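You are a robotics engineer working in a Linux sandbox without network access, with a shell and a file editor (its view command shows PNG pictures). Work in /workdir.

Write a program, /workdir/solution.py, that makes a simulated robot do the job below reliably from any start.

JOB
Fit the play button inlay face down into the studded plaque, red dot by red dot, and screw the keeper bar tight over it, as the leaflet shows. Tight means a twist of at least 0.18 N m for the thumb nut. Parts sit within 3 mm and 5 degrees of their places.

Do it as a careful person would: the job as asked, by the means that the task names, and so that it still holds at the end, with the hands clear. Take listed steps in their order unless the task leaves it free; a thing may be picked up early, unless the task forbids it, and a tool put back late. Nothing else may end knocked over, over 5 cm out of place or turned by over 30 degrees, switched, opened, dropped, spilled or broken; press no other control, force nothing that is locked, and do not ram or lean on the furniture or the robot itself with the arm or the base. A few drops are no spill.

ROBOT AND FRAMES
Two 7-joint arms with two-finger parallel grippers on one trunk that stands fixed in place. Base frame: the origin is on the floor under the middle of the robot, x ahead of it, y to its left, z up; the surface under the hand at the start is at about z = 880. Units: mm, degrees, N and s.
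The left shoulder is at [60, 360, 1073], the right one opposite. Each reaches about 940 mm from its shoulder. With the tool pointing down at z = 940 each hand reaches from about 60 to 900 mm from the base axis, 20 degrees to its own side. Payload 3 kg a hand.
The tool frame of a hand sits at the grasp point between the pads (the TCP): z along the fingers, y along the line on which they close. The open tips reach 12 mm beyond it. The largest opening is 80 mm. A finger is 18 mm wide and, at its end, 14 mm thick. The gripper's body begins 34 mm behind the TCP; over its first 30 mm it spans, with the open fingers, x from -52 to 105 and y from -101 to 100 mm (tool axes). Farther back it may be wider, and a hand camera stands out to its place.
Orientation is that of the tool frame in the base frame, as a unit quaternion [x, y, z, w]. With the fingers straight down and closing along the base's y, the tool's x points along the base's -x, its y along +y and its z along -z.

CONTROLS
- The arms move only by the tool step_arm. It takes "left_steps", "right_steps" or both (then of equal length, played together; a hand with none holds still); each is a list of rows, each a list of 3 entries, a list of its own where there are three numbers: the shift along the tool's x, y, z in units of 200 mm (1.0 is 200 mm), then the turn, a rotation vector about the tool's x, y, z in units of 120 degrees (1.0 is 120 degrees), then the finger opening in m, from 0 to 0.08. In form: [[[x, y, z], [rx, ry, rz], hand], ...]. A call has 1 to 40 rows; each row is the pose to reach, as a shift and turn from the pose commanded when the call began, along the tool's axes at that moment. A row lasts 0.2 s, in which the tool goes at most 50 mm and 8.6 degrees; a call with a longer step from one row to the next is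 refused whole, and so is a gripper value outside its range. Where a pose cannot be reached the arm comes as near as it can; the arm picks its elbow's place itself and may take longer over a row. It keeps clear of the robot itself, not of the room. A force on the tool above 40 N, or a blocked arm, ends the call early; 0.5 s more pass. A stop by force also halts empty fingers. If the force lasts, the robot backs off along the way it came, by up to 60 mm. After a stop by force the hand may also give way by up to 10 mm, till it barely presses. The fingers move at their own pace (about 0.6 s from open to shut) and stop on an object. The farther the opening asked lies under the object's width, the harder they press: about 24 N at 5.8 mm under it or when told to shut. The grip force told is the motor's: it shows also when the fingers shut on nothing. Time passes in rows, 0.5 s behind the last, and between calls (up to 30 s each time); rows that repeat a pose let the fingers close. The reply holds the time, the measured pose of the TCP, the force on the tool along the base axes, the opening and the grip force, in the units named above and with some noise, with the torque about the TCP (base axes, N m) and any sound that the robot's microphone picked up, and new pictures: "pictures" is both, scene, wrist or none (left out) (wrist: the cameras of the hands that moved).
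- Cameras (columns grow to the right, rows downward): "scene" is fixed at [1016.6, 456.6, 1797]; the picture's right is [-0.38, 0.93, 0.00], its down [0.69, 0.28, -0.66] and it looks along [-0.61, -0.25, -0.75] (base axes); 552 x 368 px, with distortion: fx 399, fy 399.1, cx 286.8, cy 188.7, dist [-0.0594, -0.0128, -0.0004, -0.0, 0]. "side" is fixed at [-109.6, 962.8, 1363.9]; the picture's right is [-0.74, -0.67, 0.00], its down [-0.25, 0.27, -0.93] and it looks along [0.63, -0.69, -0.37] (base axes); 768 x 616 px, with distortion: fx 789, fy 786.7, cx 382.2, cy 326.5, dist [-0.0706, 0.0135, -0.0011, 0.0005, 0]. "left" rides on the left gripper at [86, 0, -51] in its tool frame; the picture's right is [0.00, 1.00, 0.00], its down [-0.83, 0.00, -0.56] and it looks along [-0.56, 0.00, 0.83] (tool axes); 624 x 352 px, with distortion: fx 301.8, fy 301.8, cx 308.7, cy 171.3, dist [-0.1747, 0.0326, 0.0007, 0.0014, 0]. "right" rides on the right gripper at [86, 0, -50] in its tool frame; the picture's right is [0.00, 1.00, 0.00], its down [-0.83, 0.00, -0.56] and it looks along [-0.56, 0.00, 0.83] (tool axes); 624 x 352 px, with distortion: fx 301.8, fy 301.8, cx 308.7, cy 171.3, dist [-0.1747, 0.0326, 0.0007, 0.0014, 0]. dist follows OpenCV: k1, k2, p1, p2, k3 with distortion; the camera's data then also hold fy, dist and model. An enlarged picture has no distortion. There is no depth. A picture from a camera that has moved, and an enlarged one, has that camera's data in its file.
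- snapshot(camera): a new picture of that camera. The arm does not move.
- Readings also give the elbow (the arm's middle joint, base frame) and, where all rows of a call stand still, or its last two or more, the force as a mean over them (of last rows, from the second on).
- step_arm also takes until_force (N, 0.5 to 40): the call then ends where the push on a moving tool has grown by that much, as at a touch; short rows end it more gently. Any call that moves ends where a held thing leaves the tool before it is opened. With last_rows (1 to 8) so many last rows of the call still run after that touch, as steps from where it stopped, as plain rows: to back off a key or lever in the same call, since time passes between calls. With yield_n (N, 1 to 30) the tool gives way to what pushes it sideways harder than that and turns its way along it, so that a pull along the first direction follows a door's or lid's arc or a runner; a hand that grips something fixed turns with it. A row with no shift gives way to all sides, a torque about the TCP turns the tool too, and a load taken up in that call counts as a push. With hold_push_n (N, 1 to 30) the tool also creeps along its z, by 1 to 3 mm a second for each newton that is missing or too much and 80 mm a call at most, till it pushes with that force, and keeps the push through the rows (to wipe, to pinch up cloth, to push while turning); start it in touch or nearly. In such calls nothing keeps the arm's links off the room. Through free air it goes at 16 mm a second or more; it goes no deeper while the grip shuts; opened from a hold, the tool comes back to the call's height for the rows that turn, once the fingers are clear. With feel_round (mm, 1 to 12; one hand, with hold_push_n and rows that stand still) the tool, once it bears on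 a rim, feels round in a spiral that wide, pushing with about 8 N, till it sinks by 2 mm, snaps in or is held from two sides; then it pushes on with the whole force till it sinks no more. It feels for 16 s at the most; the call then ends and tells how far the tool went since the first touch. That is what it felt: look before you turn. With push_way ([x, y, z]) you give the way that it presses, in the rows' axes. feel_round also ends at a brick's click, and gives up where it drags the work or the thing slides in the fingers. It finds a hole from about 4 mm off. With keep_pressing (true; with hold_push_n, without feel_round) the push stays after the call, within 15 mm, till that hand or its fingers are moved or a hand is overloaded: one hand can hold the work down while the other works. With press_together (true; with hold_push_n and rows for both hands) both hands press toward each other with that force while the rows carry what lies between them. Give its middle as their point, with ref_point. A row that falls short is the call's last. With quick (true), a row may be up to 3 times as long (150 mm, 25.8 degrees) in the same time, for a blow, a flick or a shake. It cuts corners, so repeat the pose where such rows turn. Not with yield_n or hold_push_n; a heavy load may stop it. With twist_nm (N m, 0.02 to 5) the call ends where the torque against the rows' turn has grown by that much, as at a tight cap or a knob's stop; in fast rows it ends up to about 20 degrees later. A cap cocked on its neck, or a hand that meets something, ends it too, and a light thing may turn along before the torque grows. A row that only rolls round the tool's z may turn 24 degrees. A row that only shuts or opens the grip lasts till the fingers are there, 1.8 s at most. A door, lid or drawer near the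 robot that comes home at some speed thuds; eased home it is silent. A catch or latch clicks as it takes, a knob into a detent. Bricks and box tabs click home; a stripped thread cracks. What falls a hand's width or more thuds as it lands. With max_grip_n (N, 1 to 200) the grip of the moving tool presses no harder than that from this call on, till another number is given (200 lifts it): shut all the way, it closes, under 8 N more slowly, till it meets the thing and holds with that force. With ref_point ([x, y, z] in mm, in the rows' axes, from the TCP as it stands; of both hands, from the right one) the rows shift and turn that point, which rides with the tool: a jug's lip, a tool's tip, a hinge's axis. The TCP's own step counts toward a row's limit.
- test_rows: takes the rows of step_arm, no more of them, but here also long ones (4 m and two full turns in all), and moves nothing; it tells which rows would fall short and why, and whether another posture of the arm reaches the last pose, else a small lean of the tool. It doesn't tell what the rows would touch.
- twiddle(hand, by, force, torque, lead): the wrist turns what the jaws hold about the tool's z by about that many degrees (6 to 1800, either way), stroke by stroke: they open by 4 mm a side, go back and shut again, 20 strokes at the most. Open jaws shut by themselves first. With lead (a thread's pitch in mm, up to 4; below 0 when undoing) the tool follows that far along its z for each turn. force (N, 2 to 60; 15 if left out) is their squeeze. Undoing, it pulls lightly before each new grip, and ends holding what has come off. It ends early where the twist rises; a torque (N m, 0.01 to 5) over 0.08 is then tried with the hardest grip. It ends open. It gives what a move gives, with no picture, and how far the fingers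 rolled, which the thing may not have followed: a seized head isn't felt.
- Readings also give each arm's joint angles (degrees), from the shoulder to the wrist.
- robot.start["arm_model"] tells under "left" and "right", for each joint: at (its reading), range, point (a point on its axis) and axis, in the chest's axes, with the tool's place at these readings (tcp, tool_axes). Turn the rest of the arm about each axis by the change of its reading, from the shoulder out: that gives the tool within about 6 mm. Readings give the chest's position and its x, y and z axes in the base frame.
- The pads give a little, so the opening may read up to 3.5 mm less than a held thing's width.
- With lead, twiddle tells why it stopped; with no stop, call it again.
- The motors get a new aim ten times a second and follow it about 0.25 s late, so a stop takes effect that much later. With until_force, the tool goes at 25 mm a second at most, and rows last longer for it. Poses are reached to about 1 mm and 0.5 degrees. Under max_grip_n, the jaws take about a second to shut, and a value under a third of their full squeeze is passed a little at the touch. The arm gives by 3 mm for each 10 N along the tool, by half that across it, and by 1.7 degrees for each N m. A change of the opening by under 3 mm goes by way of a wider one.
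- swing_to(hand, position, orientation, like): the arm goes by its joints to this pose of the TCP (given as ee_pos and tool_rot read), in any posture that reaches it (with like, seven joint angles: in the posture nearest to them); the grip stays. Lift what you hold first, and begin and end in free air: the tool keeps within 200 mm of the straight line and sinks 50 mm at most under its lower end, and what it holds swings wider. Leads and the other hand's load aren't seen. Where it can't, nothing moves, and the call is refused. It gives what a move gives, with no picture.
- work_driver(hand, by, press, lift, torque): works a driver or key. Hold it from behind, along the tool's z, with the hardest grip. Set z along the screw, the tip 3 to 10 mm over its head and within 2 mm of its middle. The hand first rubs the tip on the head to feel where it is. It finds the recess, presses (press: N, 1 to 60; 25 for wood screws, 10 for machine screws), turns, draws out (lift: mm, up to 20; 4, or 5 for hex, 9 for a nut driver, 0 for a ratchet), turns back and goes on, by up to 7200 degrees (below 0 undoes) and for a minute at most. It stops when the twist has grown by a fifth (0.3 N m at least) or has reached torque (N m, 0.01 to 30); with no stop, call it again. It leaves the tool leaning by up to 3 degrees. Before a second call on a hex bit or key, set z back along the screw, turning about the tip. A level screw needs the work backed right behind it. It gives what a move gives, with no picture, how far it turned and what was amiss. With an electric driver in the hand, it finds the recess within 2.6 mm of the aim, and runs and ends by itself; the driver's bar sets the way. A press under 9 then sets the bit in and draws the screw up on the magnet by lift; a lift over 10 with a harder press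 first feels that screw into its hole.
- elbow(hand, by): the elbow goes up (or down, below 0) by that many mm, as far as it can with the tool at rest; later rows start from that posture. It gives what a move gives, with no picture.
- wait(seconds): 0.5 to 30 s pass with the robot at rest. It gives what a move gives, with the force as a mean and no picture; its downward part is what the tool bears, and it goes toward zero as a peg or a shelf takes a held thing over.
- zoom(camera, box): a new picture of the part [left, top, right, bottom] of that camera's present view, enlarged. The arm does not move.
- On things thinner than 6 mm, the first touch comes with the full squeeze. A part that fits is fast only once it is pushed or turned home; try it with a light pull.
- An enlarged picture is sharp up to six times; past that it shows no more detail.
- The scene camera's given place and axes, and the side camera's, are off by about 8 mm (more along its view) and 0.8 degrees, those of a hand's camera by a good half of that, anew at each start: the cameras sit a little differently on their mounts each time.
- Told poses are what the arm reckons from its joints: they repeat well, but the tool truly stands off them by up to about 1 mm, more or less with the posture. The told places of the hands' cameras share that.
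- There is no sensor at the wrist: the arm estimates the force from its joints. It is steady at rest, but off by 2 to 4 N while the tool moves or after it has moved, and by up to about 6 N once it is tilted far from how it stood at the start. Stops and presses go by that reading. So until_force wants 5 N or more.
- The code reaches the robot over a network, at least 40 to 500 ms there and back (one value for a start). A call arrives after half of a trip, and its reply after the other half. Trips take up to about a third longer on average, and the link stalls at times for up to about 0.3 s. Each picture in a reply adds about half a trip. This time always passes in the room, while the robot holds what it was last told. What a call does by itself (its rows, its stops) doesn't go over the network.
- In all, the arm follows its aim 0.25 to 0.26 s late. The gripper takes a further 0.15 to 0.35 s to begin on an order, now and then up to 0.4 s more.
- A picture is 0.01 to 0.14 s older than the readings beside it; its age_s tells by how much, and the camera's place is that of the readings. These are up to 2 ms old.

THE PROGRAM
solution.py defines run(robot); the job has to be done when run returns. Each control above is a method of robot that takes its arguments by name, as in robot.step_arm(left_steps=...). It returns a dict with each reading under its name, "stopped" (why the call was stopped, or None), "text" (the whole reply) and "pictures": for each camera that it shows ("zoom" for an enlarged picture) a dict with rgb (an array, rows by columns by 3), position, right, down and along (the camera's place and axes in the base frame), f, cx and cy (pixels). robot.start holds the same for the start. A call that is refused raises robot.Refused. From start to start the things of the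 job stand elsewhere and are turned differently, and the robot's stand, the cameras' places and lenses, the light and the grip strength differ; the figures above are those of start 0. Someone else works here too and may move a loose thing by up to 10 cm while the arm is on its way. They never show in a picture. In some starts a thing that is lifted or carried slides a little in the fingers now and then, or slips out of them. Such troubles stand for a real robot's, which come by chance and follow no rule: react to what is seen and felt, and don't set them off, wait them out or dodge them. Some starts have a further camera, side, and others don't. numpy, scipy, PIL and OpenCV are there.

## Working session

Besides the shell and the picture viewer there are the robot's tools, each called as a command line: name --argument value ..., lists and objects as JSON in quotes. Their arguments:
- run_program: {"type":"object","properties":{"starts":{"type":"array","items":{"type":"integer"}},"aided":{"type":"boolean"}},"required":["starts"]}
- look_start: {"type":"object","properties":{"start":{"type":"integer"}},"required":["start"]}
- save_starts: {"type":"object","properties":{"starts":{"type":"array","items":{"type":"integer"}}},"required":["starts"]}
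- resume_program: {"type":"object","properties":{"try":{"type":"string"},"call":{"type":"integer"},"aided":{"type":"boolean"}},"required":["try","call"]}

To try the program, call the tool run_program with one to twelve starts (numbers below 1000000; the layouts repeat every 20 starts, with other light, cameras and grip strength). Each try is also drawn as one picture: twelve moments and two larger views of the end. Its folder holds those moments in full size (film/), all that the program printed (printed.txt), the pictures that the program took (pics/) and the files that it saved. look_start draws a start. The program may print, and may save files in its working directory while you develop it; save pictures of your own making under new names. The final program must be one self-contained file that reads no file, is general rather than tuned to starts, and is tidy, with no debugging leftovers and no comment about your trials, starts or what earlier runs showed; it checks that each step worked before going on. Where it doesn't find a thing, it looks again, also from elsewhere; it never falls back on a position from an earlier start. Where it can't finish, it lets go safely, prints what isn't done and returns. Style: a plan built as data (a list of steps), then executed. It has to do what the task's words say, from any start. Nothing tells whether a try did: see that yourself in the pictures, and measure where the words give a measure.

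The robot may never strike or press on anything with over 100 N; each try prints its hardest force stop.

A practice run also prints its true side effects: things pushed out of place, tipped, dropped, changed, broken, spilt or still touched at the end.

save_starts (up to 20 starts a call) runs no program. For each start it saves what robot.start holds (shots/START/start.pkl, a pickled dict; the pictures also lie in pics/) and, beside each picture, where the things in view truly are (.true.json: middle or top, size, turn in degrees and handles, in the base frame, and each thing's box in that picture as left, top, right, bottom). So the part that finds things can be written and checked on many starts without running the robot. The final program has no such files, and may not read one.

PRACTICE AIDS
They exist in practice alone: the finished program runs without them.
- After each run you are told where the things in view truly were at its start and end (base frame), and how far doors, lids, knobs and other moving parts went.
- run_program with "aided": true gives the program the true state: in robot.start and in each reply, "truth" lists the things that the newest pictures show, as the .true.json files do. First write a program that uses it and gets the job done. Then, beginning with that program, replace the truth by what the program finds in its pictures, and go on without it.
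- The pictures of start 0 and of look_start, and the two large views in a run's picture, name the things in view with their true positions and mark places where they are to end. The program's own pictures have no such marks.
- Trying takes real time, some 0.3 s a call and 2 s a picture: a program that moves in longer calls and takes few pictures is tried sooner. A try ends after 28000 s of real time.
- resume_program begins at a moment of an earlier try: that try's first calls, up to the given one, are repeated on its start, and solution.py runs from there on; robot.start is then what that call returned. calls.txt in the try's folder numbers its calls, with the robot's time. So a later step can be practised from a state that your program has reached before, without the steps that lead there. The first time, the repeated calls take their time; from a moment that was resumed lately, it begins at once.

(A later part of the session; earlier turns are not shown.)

```bash
cd /workdir; sed -n 330,800p core.py
```

```text
        best[norm(grid - grid[cell], axis=-1) < 1.5 * kind.half[0]] = -1
    return found


def read_edges(view, edges, T, reach):
    """Seek a model's edges within `reach` mm of where the pose T puts them. Gives for each point
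    its place, the way across it, how far off the edge is seen, how clear it is, and how well it agrees."""
    points = carry(T, edges[:, 0])
    out, face, wall = (edges[:, k] @ T[:3, :3].T for k in (1, 2, 3))
    ray = unit(points - place(view.camera))
    shown = (np.minimum((face * ray).sum(1), (wall * ray).sum(1)) < -0.12) & view.shows(points)
    if shown.sum() < 8:
        return np.zeros((0, 3)), np.zeros((0, 3)), np.zeros(0), np.zeros(0), np.zeros(0)
    points, along = points[shown], np.cross(face, out)[shown]
    pixels, way = view.project(points), unit(np.cross(along, ray[shown]))
    normal = unit(view.project(points + 0.1 * along) - pixels)[:, ::-1] * (1, -1)
    scale = ((view.project(points + way) - pixels) * normal).sum(1)
    density = np.median(np.abs(scale))
    offsets = np.linspace(-1, 1, 21) * max(reach, 2 / density)
    tensor = sample(view.tensor(density * max(reach / 10, 0.2)),
                    pixels[:, None] + (scale[:, None] * offsets)[..., None] * normal[:, None])
    nx, ny = normal.T[..., None]
    across = np.maximum(tensor[..., 1] * (nx ** 2 - ny ** 2) + tensor[..., 2] * 2 * nx * ny, 0)
    clear = (across / (tensor[..., 0] + FAINT ** 2))[:, 1:-1]
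    before, here, after = np.sqrt([across[:, :-2], across[:, 1:-1], across[:, 2:]])
    merit = ((here >= before) & (here > after)) * clear * here ** 0.3 * np.exp(-(offsets[1:-1] / offsets[-1]) ** 2)
    peak = np.arange(len(points)), merit.argmax(1)
    a, b, c = before[peak], here[peak], after[peak]
    between = np.clip(0.5 * (a - c) / np.minimum(a - 2 * b + c, -1e-9), -1, 1)
    miss = offsets[peak[1] + 1] + between * (offsets[1] - offsets[0])
    weight = clear[peak] * (merit[peak] > 0)
    return points, way, miss, weight, weight * np.exp(-0.5 * (miss / max(0.35, 1 / density, reach / 5)) ** 2)


@dataclass
class Fit:
    pose: np.ndarray
    score: float            # to choose between fits
    quality: float          # the share of the edges that is seen where it should be, in the worst view


def refine(views, edges, T, reaches, prior, slack, axes=np.eye(3), mount_slack=None):
    """Move the pose T till the edges lie on those in the views. `slack` says how far it may stray from
    `prior`, along and about the given axes. With `mount_slack`, the camera's mount is fitted too."""
    mount = views[0].mount
    free = 6 if mount_slack is None else 12
    stiff = np.array([*slack, *(mount_slack or ())], float) ** -2
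    for reach in reaches:
        rows, misses, weights = [], [], []
        for view in views:
            points, way, miss, weight, _ = read_edges(view, edges, T, reach)
            rows.append(np.hstack([
                sign * np.hstack([way @ about, np.radians(np.cross(points - pivot, way)) @ about])
                for sign, pivot, about in ((1, place(T), axes), (-1, place(view.camera), view.camera[:3, :3]))]))
            misses.append(miss)
            weights.append(weight)
        J, miss, weight = np.vstack(rows)[:, :free], np.concatenate(misses), np.concatenate(weights)
        strayed = np.r_[(place(T) - place(prior)) @ axes, rotvec(T[:3, :3] @ prior[:3, :3].T) @ axes,
                        place(mount), rotvec(mount[:3, :3])][:free]
        step = np.zeros(free)
        for width in (reach / 2, reach / 4, reach / 6):
            w = weight / (1 + ((miss - J @ step) / width) ** 2) / (0.4 + reach / 2) ** 2
            step = np.linalg.solve(J.T @ (J * w[:, None]) + np.diag(stiff), J.T @ (w * miss) - stiff * strayed)
        T = pose(place(T) + axes @ step[:3], turn(axes @ step[3:6]) @ T[:3, :3])
        if mount_slack:
            mount[:] = mount @ pose(step[6:9], turn(step[9:]))
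    agreement = [read_edges(view, edges, T, reaches[-1])[4] for view in views]
    return Fit(T, sum((a - 0.3).sum() for a in agreement), min(a.mean() if len(a) else 0 for a in agreement))


def fit_part(views, kind, guesses, slack, axes=None):
    """The best fit from any of the guesses, or from a random step away from the best so far.
    The slack counts along the given axes, or else along those of each guess."""
    def fit(T, reaches, prior):
        return refine(views, kind.edges, T, reaches, prior, slack, prior[:3, :3] if axes is None else axes), prior

    def ranked(results):
        return sorted(results, key=lambda result: -result[0].score)

    fine = (3, 2, 1.5, 1, 1)
    rough = ranked(fit(T, (5, 4, 2.5), T) for T in guesses)
    best, prior = ranked(fit(found.pose, fine, T) for found, T in rough[:6])[0]
    random = np.random.default_rng(0)
    spread = np.r_[1.8, 1.8, 1.8, 140 / np.array(kind.half)[[1, 0, 0]]]
    about = np.eye(3) if axes is None else best.pose[:3, :3].T @ axes
    for _ in range(16):
        step = random.normal(0, np.minimum(slack, np.r_[spread[:3], spread[3:] @ np.abs(about)]))
        T = best.pose @ pose(about @ step[:3], turn(about @ step[3:]))
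        best, prior = ranked([(best, prior), fit(T, fine, prior)])[0]
    return best


def align(views, rough):
    """Shift the camera's mount till the plaque is found in the same place in all views. Gives that pose."""
    mount = views[0].mount
    rows, spots = [], []
    for view in views:
        found = scan(view, PLAQUE, place(rough), (24, 24))[0][1]
        ray = place(found) - place(view.camera)
        slide = (np.eye(3) - np.outer(ray / ray[2], Z)) @ view.camera[:3, :3]
        rows.append(np.c_[np.eye(2), -slide[:2]])
        spots.append(place(found)[:2])
    rows.append(np.c_[np.zeros((3, 2)), 0.3 * np.eye(3)])
    x, y, *shift = np.linalg.lstsq(np.vstack(rows), np.r_[np.ravel(spots), -0.3 * place(mount)], rcond=None)[0]
    mount[:3, 3] += shift
    return pose((x, y, rough[2, 3]), found[:3, :3])


def crossing(views, points):
    """Where the lines of sight through these points come nearest to each other."""
    eyes = [place(view.camera) for view in views]
    across = [np.eye(3) - np.outer(ray, ray) for ray in unit(np.array(points) - eyes)]
    return np.linalg.solve(sum(across), sum(A @ eye for A, eye in zip(across, eyes)))


# ---------------------------------------------------------------------------------------- the arms

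TIP = 12                    # the finger tips beyond the TCP
HAND_BODY = np.vstack([patch(32, 100, -34 * Z, 16), patch(14, 14, (91, 0, -34), 14)])


def finger_points(opening):
    return np.array([(x, side * (opening / 2 + out), z) for x in (-9, 0, 9) for side in (-1, 1)
                     for out, z in ((0, TIP), (7, TIP), (14, TIP), (19, -6), (26, -20))])


class Arm:
    """One arm. Rows count from the commanded pose, so that is kept in `aim`; `tool` is the measured one."""

    def __init__(self, robot, side):
        self.robot, self.side = robot, side
        self.sign = 1 if side == "right" else -1
        self.shoulder = np.add(robot.start["chest position"], robot.start["arm_model"][side]["point"][0])
        self.read(robot.start)
        self.aim, self.grip = self.tool, 80
        self.posture = robot.start[side + "_joint angles"]
        self.cramped = False    # whether it has fallen short in its present posture
        self.gate, self.berth = (pose((480, -y * self.sign, 1250), down(0)) for y in (100, 400))
        self.mount = np.eye(4)
        self.lens = View(robot.start["pictures"][side], self.mount)
        self.lens_in_tool = inv(self.tool) @ self.lens.told
        self.plaque = None      # the plaque's pose as this arm measures it
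        self.load = None        # the kind of part that it holds,
        self.held = None        # that part's pose in the tool's frame,
        self.width = None       # and the opening on it

    def read(self, reply):
        R = Rotation.from_quat(reply[self.side + "_tool_rot"]).as_matrix()
        self.tool = pose(reply[self.side + "_ee_pos"], R)
        self.opening = reply[self.side + "_opening"]
        self.twist = reply[self.side + "_torque"][2]

    def easy_yaw(self, point):
        """The yaw at which the last joint stands in the middle of its range."""
        return heading(point - self.shoulder) + 45 * self.sign

    def split(self, T):
        """A tool pose as its lean from straight down and a yaw near the easy one."""
        axis = np.cross(-Z, T[:3, 2])
        lean = unit(axis) * np.degrees(np.arctan2(norm(axis), -T[2, 2]))
        easy = self.easy_yaw(place(T))
        return lean, easy + wrap(heading(-(turn(lean).T @ T[:3, 0])) - easy)

    def stretch(self, T):
        """How far a tool pose lies beyond the arm's easy reach."""
        wrist = carry(T, -207 * Z) - self.shoulder
        along = wrist @ T[:3, 2]
        return max(np.hypot(along, np.sqrt(wrist @ wrist - along ** 2) - 88) - 700, 0)

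    def strain(self, T):
        """That, and by how many degrees the pose lies beyond the last joint's range."""
        return self.stretch(T) + max(abs(self.split(T)[1] - self.easy_yaw(place(T))) - 145, 0)

    def within_reach(self, T):
        while self.stretch(T) > 10:
            T = shifted(T, -5 * unit(place(T) - self.shoulder))
        return T

    def send(self, steps, goal, **options):
        """Play steps (shift, turn) that end at `goal`. True if the call was stopped."""
        rows = [[list(shift / 200), list(rotation / 120), self.grip / 1000] for shift, rotation in steps]
        reply = self.robot.step_arm(**{self.side + "_steps": rows}, **options)
        self.read(reply)
        short = "out of reach" in reply["text"]
        astray = norm(place(self.tool) - place(goal)) > 6 and "until_force" not in options
        if short or astray or "measured one" in reply["text"]:
            self.aim = self.tool
        elif reply["stopped"]:
            way = unit(place(goal) - place(self.aim))
            self.aim = shifted(self.aim, way * (way @ (place(self.tool) - place(self.aim))))
        else:
            self.aim = goal
        if self.load and self.opening < self.width - 5:
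            name, self.load = self.load.name, None
            raise Retry(f"the {name} left the fingers")
        if short:
            self.cramped = True
            raise Retry(f"the {self.side} arm falls short")
        return bool(reply["stopped"])

    def follow(self, waypoints, step, **options):
        """Go through the waypoints in rows of `step` mm. True if something stopped the arm."""
        path, start, swing = [], self.aim, 0
        for end in waypoints:
            (lean0, yaw0), (lean1, yaw1) = self.split(start), self.split(end)
            angle = norm(lean1 - lean0) + abs(yaw1 - yaw0)
            n = int(np.ceil(max(norm(place(end) - place(start)) / step, angle / 8) - 0.01))
            path += [pose(place(start) + k / n * (place(end) - place(start)),
                          turn(lean0 + k / n * (lean1 - lean0)) @ down(yaw0 + k / n * (yaw1 - yaw0)))
                     for k in range(1, n + 1)]
            start, swing = end, swing + angle
        path.append(start)
        rows = 21 if swing > 160 else 40        # a call's turn must stay under half a circle
        for first in range(0, len(path), rows):
            part = path[first:first + rows]
            steps = [(place(D), rotvec(D[:3, :3])) for D in inv(self.aim) @ np.array(part)]
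            if self.send(steps, part[-1], **options):
                return True
        return False

    def move(self, *waypoints, step=None):
        if self.follow(waypoints, step or (30 if self.load else 45)):
            raise Retry(f"the {self.side} arm was stopped on its way")

    def settle(self, T, step=10):
        """Move to a pose, and make up for what the arm misses it by sideways."""
        self.move(T, step=step)
        error = (place(T) - place(self.tool)) * (1, 1, 0)
        if norm(error) > 1.2:
            self.move(shifted(self.aim, 0.7 * error))

    def feel(self, by, step, force=8):
        """Shift the tool until it meets something. True if it did."""
        return self.follow([shifted(self.aim, by)], step, until_force=force)

    def fingers(self, opening, **options):
        self.grip = opening
        if opening:
            self.load = None
        self.send([(0 * Z, 0 * Z)], self.aim, **options)

    def take(self, kind, width, force=200):
        self.fingers(0, max_grip_n=force)
        if not -4 < self.opening - width < 2.5:
            raise Retry(f"the fingers closed to {self.opening:.0f} mm on the {kind.name}")
        self.load, self.width = kind, self.opening

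    def roll(self, degrees, advance=0.0, step=23.9, **options):
        """Turn about the tool's z, in rows of `step` degrees. True if the call was stopped."""
        n = int(abs(degrees) / step) + 1
        steps = [(advance * k / n * Z, degrees * k / n * Z) for k in range(1, n + 1)]
        return self.send(steps, self.aim @ pose(advance * Z, turn(Z, degrees)), **options)

    def unwind(self, T):
        """Swing to a pose, in a posture like the one that the arm started in."""
        with suppress(self.robot.Refused):
            self.read(self.robot.swing_to(hand=self.side, position=list(place(T)), like=list(self.posture),
                                          orientation=list(Rotation.from_matrix(T[:3, :3]).as_quat())))
            self.aim, self.cramped = self.tool, False

    def picture(self, points=None):
        """A new view: of these points, enlarged, or else all that the camera sees."""
        if points is None:
            picture = self.robot.snapshot(camera=self.side)["pictures"][self.side]
        else:
            self.lens.told = self.tool @ self.lens_in_tool
            pixels = self.lens.project(points)
            low = np.clip(pixels.min(0), 0, self.lens.size - 40)
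            high = np.clip(pixels.max(0), low + 40, self.lens.size)
            picture = self.robot.zoom(camera=self.side, box=[int(v) for v in (*low, *high)])["pictures"]["zoom"]
        view = View(picture, self.mount)
        # The told places of the camera and the tool drift apart with the posture; the tool's is the one that counts.
        view.told[:3, 3] = place(self.tool) - view.told[:3, :3] @ place(inv(self.lens_in_tool))
        view.blockers = [(self.tool @ pose((0, side * (self.opening / 2 + out), z)), (9.5, out - 0.5, 13))
                         for side in (-1, 1) for out, z in ((8, -1), (14, -25))]
        return view


# ----------------------------------------------------------------------------------------- the job

SEEN = 0.5                  # a fit of this quality is trusted
FREE = (8, 8, 8, 25, 25, 15)
NUDGED = (4, 4, 0.7, 1, 1, 4)
STROKE = 260                # degrees that the wrist turns a nut in one grip
SQUEEZE = 30                # N on a nut: enough to tighten it, and the pads slip before the thread suffers


class Job:
    def __init__(self, robot):
        self.arms = {side: Arm(robot, side) for side in ("left", "right")}
        self.arm = self.arms["left"]    # the arm that is over the bench; the other one is parked
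        self.rough_plaque = None
        self.loose = []         # (kind, pose) of the other parts, as last seen lying about
        self.seated = {}        # seat: the pose of its part in the plaque's frame
        self.tight = set()      # the seats whose nuts have borne the full twist

    # ---- getting about

    @property
    def plaque(self):
        return self.rough_plaque if self.arm.plaque is None else self.arm.plaque

    def travel(self, *goals):
        """Rise clear of the work and go through the goals, or over those that lie low."""
        arm, safe = self.arm, 0
        if self.plaque is not None:
            hangs = [T[2, 3] - corners(T @ arm.held, arm.load.half)[:, 2].min() for T in (arm.aim, *goals) if arm.load]
            safe = self.plaque[2, 3] + CARRY + max([HANG, *hangs]) - HANG
        start, *others = (at_height(T, max(T[2, 3], safe)) for T in (arm.aim, *goals))
        arm.move(start, *map(arm.within_reach, others))

    def park(self):
        self.travel(self.arm.gate)
        self.arm.move(self.arm.berth)

    def use(self, arm):
        if self.arm is not arm:
            self.park()
            self.arm = arm
            arm.move(arm.gate)

    def other(self, arm):
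        return self.arms["left" if arm.side == "right" else "right"]

    def clash(self, points, loose=True):
        """A cost for points that come down on, or close beside, the fixtures and the other parts."""
        boxes = [(self.plaque @ T, half) for T, half in FIXTURES]
        boxes += [(self.plaque @ T, seat.kind.half) for seat, T in self.seated.items()]
        boxes += [(T, kind.half) for kind, T in self.loose if loose]
        cost = 0.0
        for T, half in boxes:
            aside = (np.abs(carry(inv(T), points))[:, :2] - half[:2]).max(1)
            over = points[:, 2] - T[2, 3] - half[2]
            gap = np.maximum(aside, np.maximum(over, 20 * over)).min()
            cost += np.interp(gap, (-15, 0, 2, 10), (100, 30, 6, 0))
        return cost

    def overhang(self, tool):
        """A cost for the hand standing out past the board's back and sides, where other things stand."""
        x, y, _ = carry(inv(self.plaque @ BOARD[0]) @ tool, HAND_BODY).T
        return max(np.maximum(x - BOARD[1][0], np.abs(y) - BOARD[1][1]).max(), 0) / 20

    @staticmethod
    def vantage(arm, point, distance, pitch, yaw):
        """The tool pose from which the camera looks at a point."""
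        camera = arm.lens_in_tool
        sight = place(camera) + distance * turn(Y, 12) @ camera[:3, 2]
        return pose(point - down(yaw, pitch) @ sight, down(yaw, pitch))

    def effort(self, arm, tool):
        """A cost for bringing an arm to a pose."""
        swing = abs(arm.split(tool)[1] - arm.split(arm.aim)[1])
        return 3 * arm.strain(tool) + self.overhang(tool) + 3 * (arm is not self.arm) + swing / 150

    # ---- looking

    def look(self, T=None, half=None, through=None):
        """A view of a box. All known parts hide what is behind them, except the one given in `through`."""
        arm = self.arm
        view = arm.picture(None if T is None else corners(T, half))
        view.blockers += [(self.plaque @ at, np.add(seat.kind.half, (1.5, 1.5, 0.3)))
                          for seat, at in self.seated.items() if seat is not through]
        if arm.load and through is not arm:
            view.blockers.append((arm.tool @ arm.held, np.add(arm.load.half, 2)))
        return view

    def find_plaque(self):
        self.arm.move(self.arm.berth)
        self.arm = self.arms["right"]
        for x, y in ((570, -60), (520, -200), (680, 60), (520, 120)):
            self.travel(self.vantage(self.arm, np.array([x, y, 880]), 480, 15, 0))
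            score, found = scan(self.look(), PLAQUE, np.array([x, y, 914]), (200, 280))[0]
            if score > PLAQUE.likely:
                self.rough_plaque = found
                return
        raise Stuck("the plaque is not to be seen")

    def calibrate(self, side):
        """Fit the plaque's pose and the camera's mount together, to views from three ways."""
        arm = self.arms[side]
        self.use(arm)
        rough, easy = self.rough_plaque, arm.easy_yaw(place(self.rough_plaque))
        for extra in (0, 25, -25):
            views = []
            for distance, pitch, yaw in ((250, 0, -65), (175, -18, -45), (170, 8, 45)):
                self.travel(self.vantage(arm, place(rough), distance, pitch, easy + arm.sign * yaw + extra))
                views.append(self.look(rough, PLAQUE.half))
            for guess in (0 * Z, 8 * Z, -8 * Z):
                arm.mount[:] = pose(guess)
                start = align(views, align(views, rough))
                fit = refine(views, PLAQUE.edges, start, (7, 6, 4, 3, 2, 1.5, 1, 1), rough,
                             (20, 20, 0.7, 0.1, 0.1, 5), mount_slack=(3, 3, 5, 0.4, 0.4, 0.4))
                if fit.quality > 0.7:
                    arm.plaque = self.rough_plaque = fit.pose
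                    return
            arm.mount[:] = np.eye(4)
        raise Stuck(f"the {side} camera gets no clear view of the plaque")

    def measure_plaque(self):
        """The plaque has play between its fences, and the arm's error changes with its posture."""
        view = self.look(self.plaque, PLAQUE.half)
        fit = refine([view], PLAQUE_OUTSIDE if self.seated else PLAQUE.edges, self.plaque, (4, 3, 2, 1.5, 1, 1),
                     self.plaque, (1.5, 1.5, 0.5, 0.02, 0.02, 1))
        if fit.quality < SEEN:
            raise Retry("the plaque is not seen where it was")
        self.arm.plaque = fit.pose

    def survey(self, kind, x, y):
        """Note the loose parts seen from high over the board. Gives the likeliest places for one kind."""
        self.use(self.arms["right" if y < 0 else "left"])
        yaw = heading(self.plaque[:3, 0])
        self.travel(self.vantage(self.arm, carry(self.plaque, (x, y, -19)), 380, 20, yaw))
        view = self.look()
        wanted = {seat.kind for seat in (POCKET, STUDS, RIGHT_STUD, LEFT_STUD) if seat not in self.seated}
        found = {k: [] for k in wanted}
        for k in wanted:
            spots = [(score, T) for middle, span, share in GROUNDS
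                     for score, T in scan(view, k, carry(self.plaque, middle), span, 3) if score > share * k.likely]
            for score, T in sorted(spots, key=lambda spot: -spot[0]):
                if all(norm(place(T) - place(P)) > 40 for _, P in found[k]):
                    found[k].append((score, T))
        self.loose = [(k, T) for k in wanted for score, T in found[k][:2 if k is NUT else 1] if score > k.likely]
        return [T for _, T in found[kind]]

    def outward(self, T):
        """The way from the middle of the board to a part."""
        return unit((place(T) - place(self.plaque @ BOARD[0])) * (1, 1, 0))

    def inspect(self, kind, rough, again=False):
        """The pose of a part from two close views, or None if there is no such part. The bar is viewed
        from across it, where its holes show even if it stands on edge; `again` views from elsewhere."""
        def cost(arm, yaw):
            tool = self.vantage(arm, place(rough), distance, 16, yaw)
            return self.effort(arm, tool) - 4 * (kind is BAR) * tool[:3, 0] @ self.outward(rough)

        distance = 165 + 0.7 * kind.half[0]
        yaws = heading(rough[:3, 0]) + np.array([90, -90]) if kind is BAR else range(0, 360, 15)
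        arm, yaw = min(product(self.arms.values(), yaws), key=lambda option: cost(*option))
        if again:
            arm, yaw = min(product(self.arms.values(), (yaw - 50, yaw + 50)), key=lambda option: cost(*option))
        self.use(arm)
        room = np.add(kind.half, (22, 20, 15))
        self.travel(self.vantage(arm, place(rough), distance, 16, yaw))
        steep = self.look(rough, room)
        spots = []
        for slope in kind.slopes:
            spots.append((*scan(steep, kind, place(rough), (30, 30), slope=slope)[0], slope))
            if spots[0][0] > 1.5 * kind.likely:
                break
        spots = sorted(spots, key=lambda spot: -spot[0])[:4]
        score, rough, _ = spots[0]
        if score < 0.8 * kind.likely:
            return None
        self.travel(self.vantage(arm, place(rough), distance, -8, yaw))
        views = [steep, self.look(rough, room)]
        guesses = []
        for _, first, slope in spots:
            score, second = scan(views[1], kind, place(first), (30, 30), slope=slope)[0]
            middle = crossing(views, [place(first), place(second)])
            if score > 0.6 * kind.likely and abs(middle[2] - rough[2, 3]) < 55:
                guesses += [pose(middle, first[:3, :3]) @ lean for lean in kind.leans]
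        if not guesses:
            return None
        fit = fit_part(views, kind, guesses, FREE)
        if kind is NUT:
            fit = max(fit, fit_part(views, kind, [fit.pose @ NUT_UPSIDE_DOWN], FREE), key=lambda f: f.score)
        T = fit.pose
        fence = kind is BAR and any((np.abs(place(inv(self.plaque @ at) @ T)) < half).all() for at, half in FIXTURES)
        if fit.quality < kind.clear or fence or kind is INLAY and not shows_dot(steep, T):
            return None
        if kind is BAR and T[:3, 2] @ (Z + 0.3 * self.outward(T)) < 0:      # it is the same on both faces
```

```bash
cd /workdir; sed -n 800,1292p core.py
```

```text
        if kind is BAR and T[:3, 2] @ (Z + 0.3 * self.outward(T)) < 0:      # it is the same on both faces
            T = T @ pose(R=turn(X, 180))
        return T

    def find(self, kind, hint):
        found = None if hint is None else self.inspect(kind, hint)
        tried = []
        lookouts = LOOKOUTS[1::-1] + LOOKOUTS[2:] if kind is INLAY else LOOKOUTS
        for x, y in lookouts[:1] + lookouts:
            if found is not None:
                break
            for spot in self.survey(kind, x, y)[:2]:
                visits = sum(norm(place(spot) - p) < 20 for p in tried)
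                if found is None and visits < 3:
                    found = self.inspect(kind, spot, again=visits == 1)
                    tried.append(place(spot))
        if found is None:
            raise Stuck(f"the {kind.name} is not to be seen")
        self.loose = [(k, T) for k, T in self.loose if k is not kind or k is NUT and norm(place(T) - place(found)) > 25]
        return found

    def confirm(self, kind, T, tolerance):
        """The pose of a part that should still be at T."""
        view = self.look(T, np.add(kind.half, 8))
        view.blockers += [(self.plaque @ at, np.subtract(half, 0.5)) for at, half in (BOARD, SLAB)]
        fit = fit_part([view], kind, [T], NUDGED, np.eye(3))
        if fit.quality < SEEN or norm(place(fit.pose) - place(T)) > tolerance:
            raise Retry(f"the {kind.name} is no longer where it was")
        return fit.pose

    def measure_load(self):
        """Where the part sits in the fingers. They keep it square, but it may slide and tip between them."""
        arm, kind = self.arm, self.arm.load
        T = arm.tool @ arm.held
        view = self.look(T, np.add(kind.half, (8, 5, 6)), through=arm)
        for guesses in ([(0, 0, 0)], product((-8, 0, 8), (0, 5), (-25, -12, 0, 12, 25))):
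            fit = fit_part([view], kind, [arm.tool @ pose(place(arm.held) + (x, 0, z), turn(Y, tip) @ arm.held[:3, :3])
                                          for x, z, tip in guesses], (6, 1.5, 4, 0.7, 10, 0.7), arm.tool[:3, :3])
            if fit.quality > 0.65:
                break
        if fit.quality < SEEN:
            raise Retry(f"the {kind.name} is not seen clearly in the fingers")
        arm.held = inv(arm.tool) @ fit.pose

    def measure_seat(self, seat, lift):
        """How a part lies on its seat: its offset in the plaque's frame, and its turn in degrees."""
        kind, T = seat.kind, self.plaque @ shifted(seat.pose, lift * Z)
        view = self.look(T, np.add(kind.half, (6, 6, 8)), through=seat)
        slack = (0.3, 0.3, 3, 2, 2, 1) if kind is NUT else (1, 1, 2, 2, 2, 2)
        fit = fit_part([view], kind, [shifted(T, z * Z) for z in (0, -3, 3)], slack)
        if fit.quality < SEEN or kind is INLAY and not self.seated and not shows_dot(view, fit.pose):
            raise Retry(f"the {kind.name} is not seen on its seat")
        found = inv(self.plaque) @ fit.pose
        error = tilt(found) if kind is NUT else norm(rotvec(seat.pose[:3, :3].T @ found[:3, :3]))
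        return place(found) - place(seat.pose), error

    def sits(self, seat):
        """Look whether a part has come to rest on its seat, and note it if so."""
        arm = self.arm
        self.travel(pose(place(self.plaque @ seat.pose), down(arm.split(arm.aim)[1])))
        try:
            self.measure_plaque()
            offset, error = self.measure_seat(seat, seat.thread)
        except Retry:
            return False
        if norm(offset - seat.thread * Z) < 2.5 and error < 4:
            self.seated[seat] = shifted(seat.pose, offset)
        return seat in self.seated

    # ---- picking up

    @staticmethod
    def lie(kind, T):
        """How a part lies across the fingers' way of closing: "flat", "leaning" or "on edge"."""
        lean = np.degrees(np.arcsin(min(norm(T[2, :2]) if kind is NUT else abs(T[2, 1]), 1)))
        return "flat" if lean < kind.flat else "leaning" if lean < 70 else "on edge"

    def grips(self, kind, T):
        """The ways to grip a part from above: (tool pose, width between the fingers, cost)."""
        lie, axis = self.lie(kind, T), T[:3, 2] * np.sign(T[2, 2])
        if lie == "flat" and kind is NUT:
            clearance = kind.clearance if tilt(T) < 90 else 1
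            for yaw in range(0, 360, 15):
                yield pose(place(T) + (TIP + clearance - kind.half[2]) * Z, down(yaw)), 2 * kind.half[1], 0
        elif lie == "flat":
            yaw, *leans = Rotation.from_matrix(T[:3, :3]).as_euler("ZXY", degrees=True)
            roll, pitch = (np.clip(lean, -22, 22) * (abs(lean) > 4) for lean in leans)
            R = turn(Z, yaw) @ turn(X, roll) @ turn(Y, pitch)
            for spin, shift in product((0, 180), kind.shifts):
                at = carry(T, shift * X) + (TIP + kind.clearance - kind.half[2]) * R[:, 2]
                yield pose(at, R @ down(spin)), 2 * kind.half[1], abs(shift) / 8
        elif lie == "leaning":
            for yaw, out in product(heading(axis) + np.array([0, 180]), (0, 2, 4)):
                at = carry(T, 2 * Z) + out * unit(axis * (1, 1, 0)) + (TIP - 6) * Z
                yield pose(at, down(yaw)), 2 * kind.half[1], out / 2
        else:
            for yaw, shift, depth in product(heading(axis) + np.array([90, -90]), kind.shifts, (11, 3.5)):
                at = carry(T, shift * X) + (TIP + kind.half[1] - depth) * Z
                yield pose(at, down(yaw)), 2 * kind.half[2], abs(shift) / 8 + (11 - depth) / 4

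    def seat_tool(self, arm, seat, held):
        """The tool pose that brings a part, held so, to rest on its seat."""
        rest = arm.plaque @ shifted(seat.pose, seat.thread * Z)
        tools = [rest @ pose(R=turn(Z, spin)) @ inv(held) for spin in seat.kind.spins]
        wanted = heading(arm.plaque[:3, 0]) + 90 * arm.sign
        return min(tools, key=lambda T: abs(wrap(arm.split(T)[1] - wanted)))

    def pick(self, seat, T, failed):
        """Grip the part at T and lift it. `failed` collects the grips that did not work."""
        kind, lie = seat.kind, self.lie(seat.kind, T)
        crowded = failed or norm(place(T) - place(self.plaque @ seat.pose)) < 9
        play = 5 if crowded and lie == "flat" else 12

        def cost(arm, tool, width, extra):
            points = carry(tool, np.vstack([finger_points(width + play), HAND_BODY]))
            extra += self.clash(points) + self.effort(arm, tool)
            extra += 20 * sum(norm(place(tool) - place(F)) < 5 and tool[:3, 0] @ F[:3, 0] > 0.9 for F in failed)
            if lie == "flat" and tilt(T) < 90:
                extra += 8 * (arm.strain(self.seat_tool(arm, seat, inv(tool) @ T)) > 0)
            return extra

        arm, tool, width, _ = min(((arm, *grip) for arm in self.arms.values() for grip in self.grips(kind, T)),
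                                  key=lambda option: cost(*option))
        failed.append(tool)
        self.use(arm)
        arm.grip = width + play
        up = -tool[:3, 2]
        top = place(T) + kind.half[2 if lie == "flat" else 1] * up
        depth = (top - carry(tool, TIP * Z)) @ up
        self.travel(shifted(tool, (depth + 36) * up))
        if arm.feel(place(tool) + (depth + 6) * up - place(arm.aim), 8):
            raise Retry(f"the hand met something over the {kind.name}")
        seen = self.confirm(kind, T, 8)
        spin = 0 if kind is NUT else rotvec(seen[:3, :3] @ T[:3, :3].T)[2]
        tool = pose(place(tool) + place(seen) - place(T), turn(Z, spin) @ tool[:3, :3])
        arm.settle(shifted(tool, (depth + 6) * up))
        if arm.feel(-(depth + 6 + 2 * (lie == "on edge")) * up, 2.5, force=6):
            arm.move(shifted(arm.aim, 0.8 * up))
            if (place(arm.tool) - place(tool)) @ up > depth - 2:
                raise Retry(f"the fingers met something beside the {kind.name}")
        seen = self.confirm(kind, seen, 4)
        arm.take(kind, width)
        failed.pop()
        arm.held = self.squared(kind, inv(arm.tool) @ seen, lie)
        arm.move(shifted(arm.aim, 12 * Z), step=6)
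        self.travel(arm.aim)

    @staticmethod
    def squared(kind, held, lie):
        """A part's pose in the tool's frame, once the pads have centred it and set it square."""
        if lie == "on edge":
            z = Y * np.sign(held[1, 2])
            x = X if kind is NUT else unit(held[:3, 0] * (1, 0, 1))
        else:
            z = unit(held[:3, 2] * (1, 0, 1))
            x = np.cross(Y, z) * (1 if kind is NUT else np.sign(np.cross(Y, z) @ held[:3, 0]))
        return pose(place(held) * (1, 0, 1), np.array([x, np.cross(z, x), z]).T)

    def stand_up(self, T):
        """Push the foot of a leaning bar toward what it leans on, till it stands on edge there."""
        push = -unit(T[:3, 2] * (1, 1, 0))
        box = corners(T, BAR.half)
        tip = place(T) - (np.abs((box - place(T)) @ push).max() + 6) * push
        tip[2] = box[:, 2].min() + 3.5
        options = []
        for arm, side in product(self.arms.values(), (1, -1)):
            R = turn(np.cross(Z, push), -14) @ down(heading(push) + 90 * side)
            options.append((arm, pose(tip - R @ (0, 40 * side, TIP), R)))
        arm, tool = min(options, key=lambda option: self.effort(*option))
        self.use(arm)
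        arm.grip = 80
        self.travel(tool)
        if arm.feel((tool[2, 3] - arm.aim[2, 3]) * Z, 6, force=6):
            arm.move(shifted(arm.aim, Z))
        if arm.tool[2, 3] < tool[2, 3] + 4:
            arm.feel(24 * push, 1.5, force=6)
            arm.move(shifted(arm.aim, -4 * push))
        self.travel(arm.aim)

    def drag(self, kind, T):
        """Slide a part into the open, under the shut finger tips. Gives the pose that it should come to lie in."""
        flat = pose(place(T), turn(Z, heading(T[:3, 0])))
        body = carry(flat, patch(kind.half[0] - 2, kind.half[1] - 2, -Z, step=5))
        grips = [carry(tool, finger_points(width + 20)) + 2 * Z for tool, width, _ in self.grips(kind, flat)]

        def cost(way):
            x, y, _ = carry(inv(self.plaque @ BOARD[0]), place(T) + way)
            brink = 200 * (x < 15 - BOARD[1][0] and way @ self.plaque[:3, 0] < 0)       # the bench ends there
            stray = max(abs(x) - BOARD[1][0] + 20, abs(y) - BOARD[1][1] + 20, 0)
            path = sum(self.clash(body + share * way, loose=False) for share in (0.25, 0.5, 0.75, 1))
            return path + min(self.clash(points + way) for points in grips) + brink + (stray + norm(way)) / 5

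        way = min((length * turn(Z, yaw) @ X for length in (16, 26, 40) for yaw in range(0, 360, 15)), key=cost)
        tools = [pose(place(T) + TIP * Z, down(heading(T[:3, 0]) + yaw)) for yaw in (90, -90)]
        arm, tool = min(product(self.arms.values(), tools), key=lambda option: self.effort(*option))
        self.use(arm)
        arm.grip = 0
        self.travel(tool)
        if not arm.feel(place(tool) - place(arm.aim), 3, force=6):
            raise Retry(f"the {kind.name} is not felt where it was")
        pressed = shifted(arm.aim, -2.5 * Z)        # the arm's give makes about 8 N of that
        arm.move(pressed, shifted(pressed, 1.4 * way), step=2.5)        # the tips outrun the part
        self.travel(arm.aim)
        return shifted(flat, way)

    # ---- putting down

    def set_down(self):
        """Lay the held part flat on a free spot. Gives the pose that it should come to lie in."""
        arm, kind = self.arm, self.arm.load
        part = pose(R=down(0)) @ arm.held
        lie, now = self.lie(kind, part), arm.split(arm.tool)[1]
        pitch = 0 if lie == "on edge" else np.clip(-np.degrees(np.arctan(part[0, 2] / part[2, 2])), -20, 20)
        options = []
        for rest, yaw in product(RESTS[kind], (90, -90)):
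            yaw += heading(self.plaque[:3, 0])
            T = pose(R=down(yaw, pitch)) @ arm.held
            foot = corners(T, kind.half)[:, 2].min()
            tool = pose(carry(self.plaque, rest) - place(T) * (1, 1, 0) - foot * Z, down(yaw, pitch))
            T = tool @ arm.held
            spot = pose(carry(self.plaque, rest) + 3 * Z, turn(Z, yaw))
            footprint = carry(spot, patch(kind.half[0] + 8, kind.half[1] + 8, step=8))
            cost = self.clash(footprint) + arm.strain(tool) + RESTS[kind].index(rest) + abs(wrap(yaw - now)) / 90
            options.append((cost, tool, T))
        _, tool, T = min(options, key=lambda option: option[0])
        self.travel(tool)
        arm.move(shifted(tool, 12 * Z), step=12)
        arm.feel(-22 * Z, 2, force=6)
        width = arm.opening
        if lie == "on edge":
            way = -unit(T[:3, 2] * (1, 1, 0))
            arm.fingers(width + 32)
            arm.move(at_height(arm.aim, T[2, 3] + kind.half[1] - 4.5 + TIP))
            arm.move(shifted(arm.aim, 27 * way), step=4)
            T = shifted(T, 14 * way)
        else:
            arm.fingers(min(width + 14, 80))
        self.travel(arm.aim)
        return pose(place(T), turn(Z, heading(T[:3, 0])))

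    def turn_over(self):
        """Pass a nut that is held upside down to the other hand, which takes it from its other face."""
        giver, taker = self.arm, self.other(self.arm)
        meet = place(self.plaque) * (1, 0, 1) + (-60, -80, 280)
        offer = pose(meet, turn(X, 90 * giver.sign) @ down(0))
        self.travel(pose(meet - 60 * giver.sign * Y, down(0)))
        giver.move(offer)
        self.measure_load()
        R = turn(X, 90 * taker.sign) @ down(90 * taker.sign)
        depth = TIP + NUT.clearance - NUT.half[2]
        nut = giver.tool @ giver.held
        self.arm = taker
        try:
            taker.grip = 46
            ready = pose(place(nut) - R @ ((depth + 100) * Z), R)
            taker.move(at_height(ready, max(taker.aim[2, 3], ready[2, 3])), ready, ready @ pose(70 * Z))
            nut = self.confirm(NUT, nut, 8)
            tool = pose(place(nut) - R @ (depth * Z), R)
            taker.settle(tool @ pose(-20 * Z))
            if taker.feel(R @ (20 * Z), 3, force=6):
                raise Retry("the hands met while passing the nut")
            taker.take(NUT, 2 * NUT.half[1])
            taker.held = self.squared(NUT, inv(taker.tool) @ nut, "flat")
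            giver.fingers(46)
        finally:
            spare, self.arm = (giver, taker) if taker.load else (taker, giver)
            spare.fingers(46)
            spare.move(spare.aim @ pose(-90 * Z))
            spare.move(spare.berth)
            self.arm.move(self.arm.within_reach(pose(meet - 60 * Z, down(self.arm.split(self.arm.aim)[1]))))
        self.travel(at_height(taker.aim, self.plaque[2, 3] + CARRY))

    def well_held(self, seat):
        """Whether the held part can go to its seat as it sits in the fingers."""
        arm, kind = self.arm, seat.kind
        tool = self.seat_tool(arm, seat, arm.held)
        x, _, z = place(arm.held)
        return (norm(arm.split(tool)[0]) < 15 and arm.strain(tool) == 0
                and abs(x) < seat.leeway and z + kind.half[2] > TIP - 0.5)

    def insert(self, seat):
        """Bring the held part down on its seat and let go. False if it needs a new grip first."""
        arm, kind = self.arm, seat.kind
        for attempt in range(4):
            tool = self.seat_tool(arm, seat, arm.held)
            front = shifted(tool, -60 * self.plaque[:3, 0])     # the way in that passes over no stud
            route = [tool] if attempt else [front, tool]
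            self.travel(*route)
            self.measure_load()
            if not self.well_held(seat):
                return False
            self.measure_plaque()
            tool = self.seat_tool(arm, seat, arm.held)
            arm.settle(shifted(tool, (seat.entry + 4) * Z))
            arm.feel(-(seat.entry + 8) * Z, 1.5, force=7)
            if attempt and arm.tool[2, 3] > tool[2, 3] + 3:
                arm.send([(0 * Z, 0 * Z)] * 3, arm.aim, hold_push_n=8, feel_round=3)
                arm.aim = arm.tool
                arm.feel(min(tool[2, 3] - 4 - arm.aim[2, 3], 0) * Z, 1.5, force=7)
            if arm.tool[2, 3] < tool[2, 3] + 3:
                arm.fingers(2 * kind.half[1] + seat.play)
                self.travel(arm.aim)
                return True
            arm.move(shifted(arm.aim, 10 * Z), step=4)
        return False

    def install(self, seat):
        """Find a part for this seat, lay it right if need be, put it in and see that it sits."""
        kind, hint, failed = seat.kind, None, []
        for attempt in range(24):
            try:
                if attempt and hint is None and self.sits(seat):        # a part that slipped may fall into place
                    return
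                T, hint = self.find(kind, hint), None
                failed = [F for F in failed if norm(place(F) - place(T)) < 40]
                if len(failed) >= 2:
                    failed.clear()
                    hint = self.drag(kind, T)
                    continue
                if kind is BAR and self.lie(kind, T) == "leaning":
                    failed.append(T)
                    self.stand_up(T)
                    hint = pose(place(T), turn(Z, heading(T[:3, 0])))
                    continue
                self.pick(seat, T, failed)
                self.measure_load()
                if kind is NUT and tilt(self.arm.tool @ self.arm.held) > 160:
                    self.turn_over()
                    self.measure_load()
                if not (self.well_held(seat) and self.insert(seat)):
                    hint = self.set_down()
                    continue
                if self.sits(seat):
                    return
                hint = self.plaque @ seat.pose
                raise Retry(f"the {kind.name} does not sit right")
            except Retry as trouble:
                print(f"{trouble}; trying again")
                hint = self.let_go(hint)
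        raise Stuck(f"the {kind.name} could not be put in place")

    def let_go(self, hint=None):
        """Free a cramped arm, put down whatever is held and raise the hand. Gives where to look for the part."""
        for arm in self.arms.values():
            if arm.cramped:
                with suppress(Retry):
                    arm.move(shifted(arm.aim, np.clip(1100 - arm.aim[2, 3], 0, 200) * Z), step=15)
                arm.unwind(arm.gate if arm is self.arm else arm.berth)
        arm = self.arm
        if arm.load:
            with suppress(Retry):
                return self.set_down()
        with suppress(Retry):
            if arm.grip == 0:
                arm.fingers(min(arm.opening + 10, 80))
            self.travel(arm.aim)
        return hint

    # ---- screwing

    def gap(self, seat):
        """How high a nut stands over its seat, seen from above with the hand that is to turn it."""
        top = self.plaque @ seat.pose
        poses = {arm: pose(place(top), down(heading(top[:3, 0]) + 90 * arm.sign)) for arm in self.arms.values()}
        self.use(min(poses, key=lambda arm: arm.strain(poses[arm]) + (arm is not self.arm)))
        self.arm.grip = 2 * NUT.half[1] + seat.play
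        self.travel(poses[self.arm])
        self.measure_plaque()
        offset, _ = self.measure_seat(seat, self.seated[seat][2, 3] - seat.pose[2, 3])
        self.seated[seat] = shifted(seat.pose, offset)
        return offset[2]

    def straddle(self, seat):
        """Lower the open fingers round a nut on its stud, with the wrist wound back for a stroke."""
        arm = self.arm
        nut = carry(self.plaque, place(seat.pose) * (1, 1, 0) + self.seated[seat][2, 3] * Z)
        grip = pose(nut + (TIP + NUT.clearance - NUT.half[2]) * Z, down(arm.easy_yaw(nut) + STROKE / 2))
        self.travel(grip)
        arm.settle(shifted(grip, 16 * Z))
        if arm.feel(-16 * Z, 4):
            raise Retry("the fingers met something beside the nut")

    def stroke(self, seat, degrees, **options):
        """Grip the nut, turn it clockwise and let go. Gives the turn, and the twist that the nut bore at the end.
        The arm's estimate of the twist shifts as it moves, so that is read at rest, as the drop on letting go."""
        arm, width = self.arm, 2 * NUT.half[1]
        before = arm.split(arm.aim)[1]
        try:
            arm.take(NUT, width, SQUEEZE)
            arm.roll(degrees, PITCH * degrees / 360, **options)
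            turned, twist = before - arm.split(arm.aim)[1], arm.twist
        finally:
            arm.fingers(width + seat.play)
        return turned, twist - arm.twist

    def screw(self, seat, travel):
        """Screw a nut down by so many mm, or till it resists."""
        left = travel / PITCH * 360
        while left > 20:
            wanted = min(left, STROKE)
            turned, _ = self.stroke(seat, wanted, twist_nm=0.3)
            self.seated[seat] = shifted(self.seated[seat], -PITCH * turned / 360 * Z)
            self.arm.roll(-turned)
            left = left - wanted if turned > wanted - 1 else 0

    def run_down(self, seat):
        """Run a nut down to just over the bar; tightened alone, it would tip the bar up."""
        for _ in range(5):
            try:
                gap = self.gap(seat)
                if gap < 1.2:
                    return
                self.straddle(seat)
                self.screw(seat, gap - 0.6)
            except Retry as trouble:
                print(f"{trouble}; trying again")
                self.let_go()
        raise Stuck("the nut does not run down its stud")

    def tighten(self, seat):
        """Screw a nut down on the bar, give it a slow last turn, and nudge it till it is felt to bear the
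        full twist. The pads pass on the most at one phase of the nut's knurl, hence several nudges."""
        for attempt in range(6):
            try:
                gap = self.gap(seat)
                self.straddle(seat)
                if attempt or seat not in self.tight:
                    self.screw(seat, max(gap, 0) + 2)
                self.stroke(seat, 100, step=7)
                twists = (self.stroke(seat, 6.5)[1] for _ in range(10))
                twist = next((twist for twist in twists if twist >= TIGHT), None)
                if twist and self.gap(seat) < 2:
                    print(f"the nut bears {twist:.2f} N m")
                    self.tight.add(seat)
                    return
            except Retry as trouble:
                print(f"{trouble}; trying again")
                self.let_go()
        raise Stuck("the nut does not come tight")

    def check_all(self):
        """Look over the finished work."""
        for seat in list(self.seated):
            for yaw in (45, -45, 90):
                point = place(self.plaque @ seat.pose)
                self.travel(self.vantage(self.arm, point, 170, 0, self.arm.easy_yaw(point) - self.arm.sign * yaw))
                try:
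                    self.measure_plaque()
                    offset, error = self.measure_seat(seat, 0)
                except Retry:
                    continue
                if norm(offset) < 3 and error < 5:
                    print(f"the {seat.kind.name} sits {norm(offset):.1f} mm and {error:.1f} degrees from its place")
                    break
            else:
                raise Stuck(f"the {seat.kind.name} is not seen in its place")

    def withdraw(self):
        self.let_go()
        self.arm.grip = 80
        self.park()


PLAN = [
    ("find the plaque", Job.find_plaque),
    ("measure it with the right camera", Job.calibrate, "right"),
    ("measure it with the left camera", Job.calibrate, "left"),
    ("fit the inlay into the pocket", Job.install, POCKET),
    ("lay the keeper bar over the studs", Job.install, STUDS),
    ("put a nut on the right stud", Job.install, RIGHT_STUD),
    ("run the right nut down", Job.run_down, RIGHT_STUD),
    ("put a nut on the left stud", Job.install, LEFT_STUD),
    ("tighten the left nut", Job.tighten, LEFT_STUD),
    ("tighten the right nut", Job.tighten, RIGHT_STUD),
    ("go over the left nut again", Job.tighten, LEFT_STUD),
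    ("go over the right nut again", Job.tighten, RIGHT_STUD),
    ("check the work", Job.check_all),
]


def run(robot):
    job = Job(robot)
    for number, (name, action, *arguments) in enumerate(PLAN):
        try:
            action(job, *arguments)
        except (Retry, Stuck, robot.Refused) as trouble:
            print(f"Stopped: {trouble}. Not done:", "; ".join(step[0] for step in PLAN[number:]))
            break
        print("done:", name)
    try:
        job.withdraw()
    except (Retry, robot.Refused) as trouble:
        print(f"The hand could not be withdrawn: {trouble}")
```

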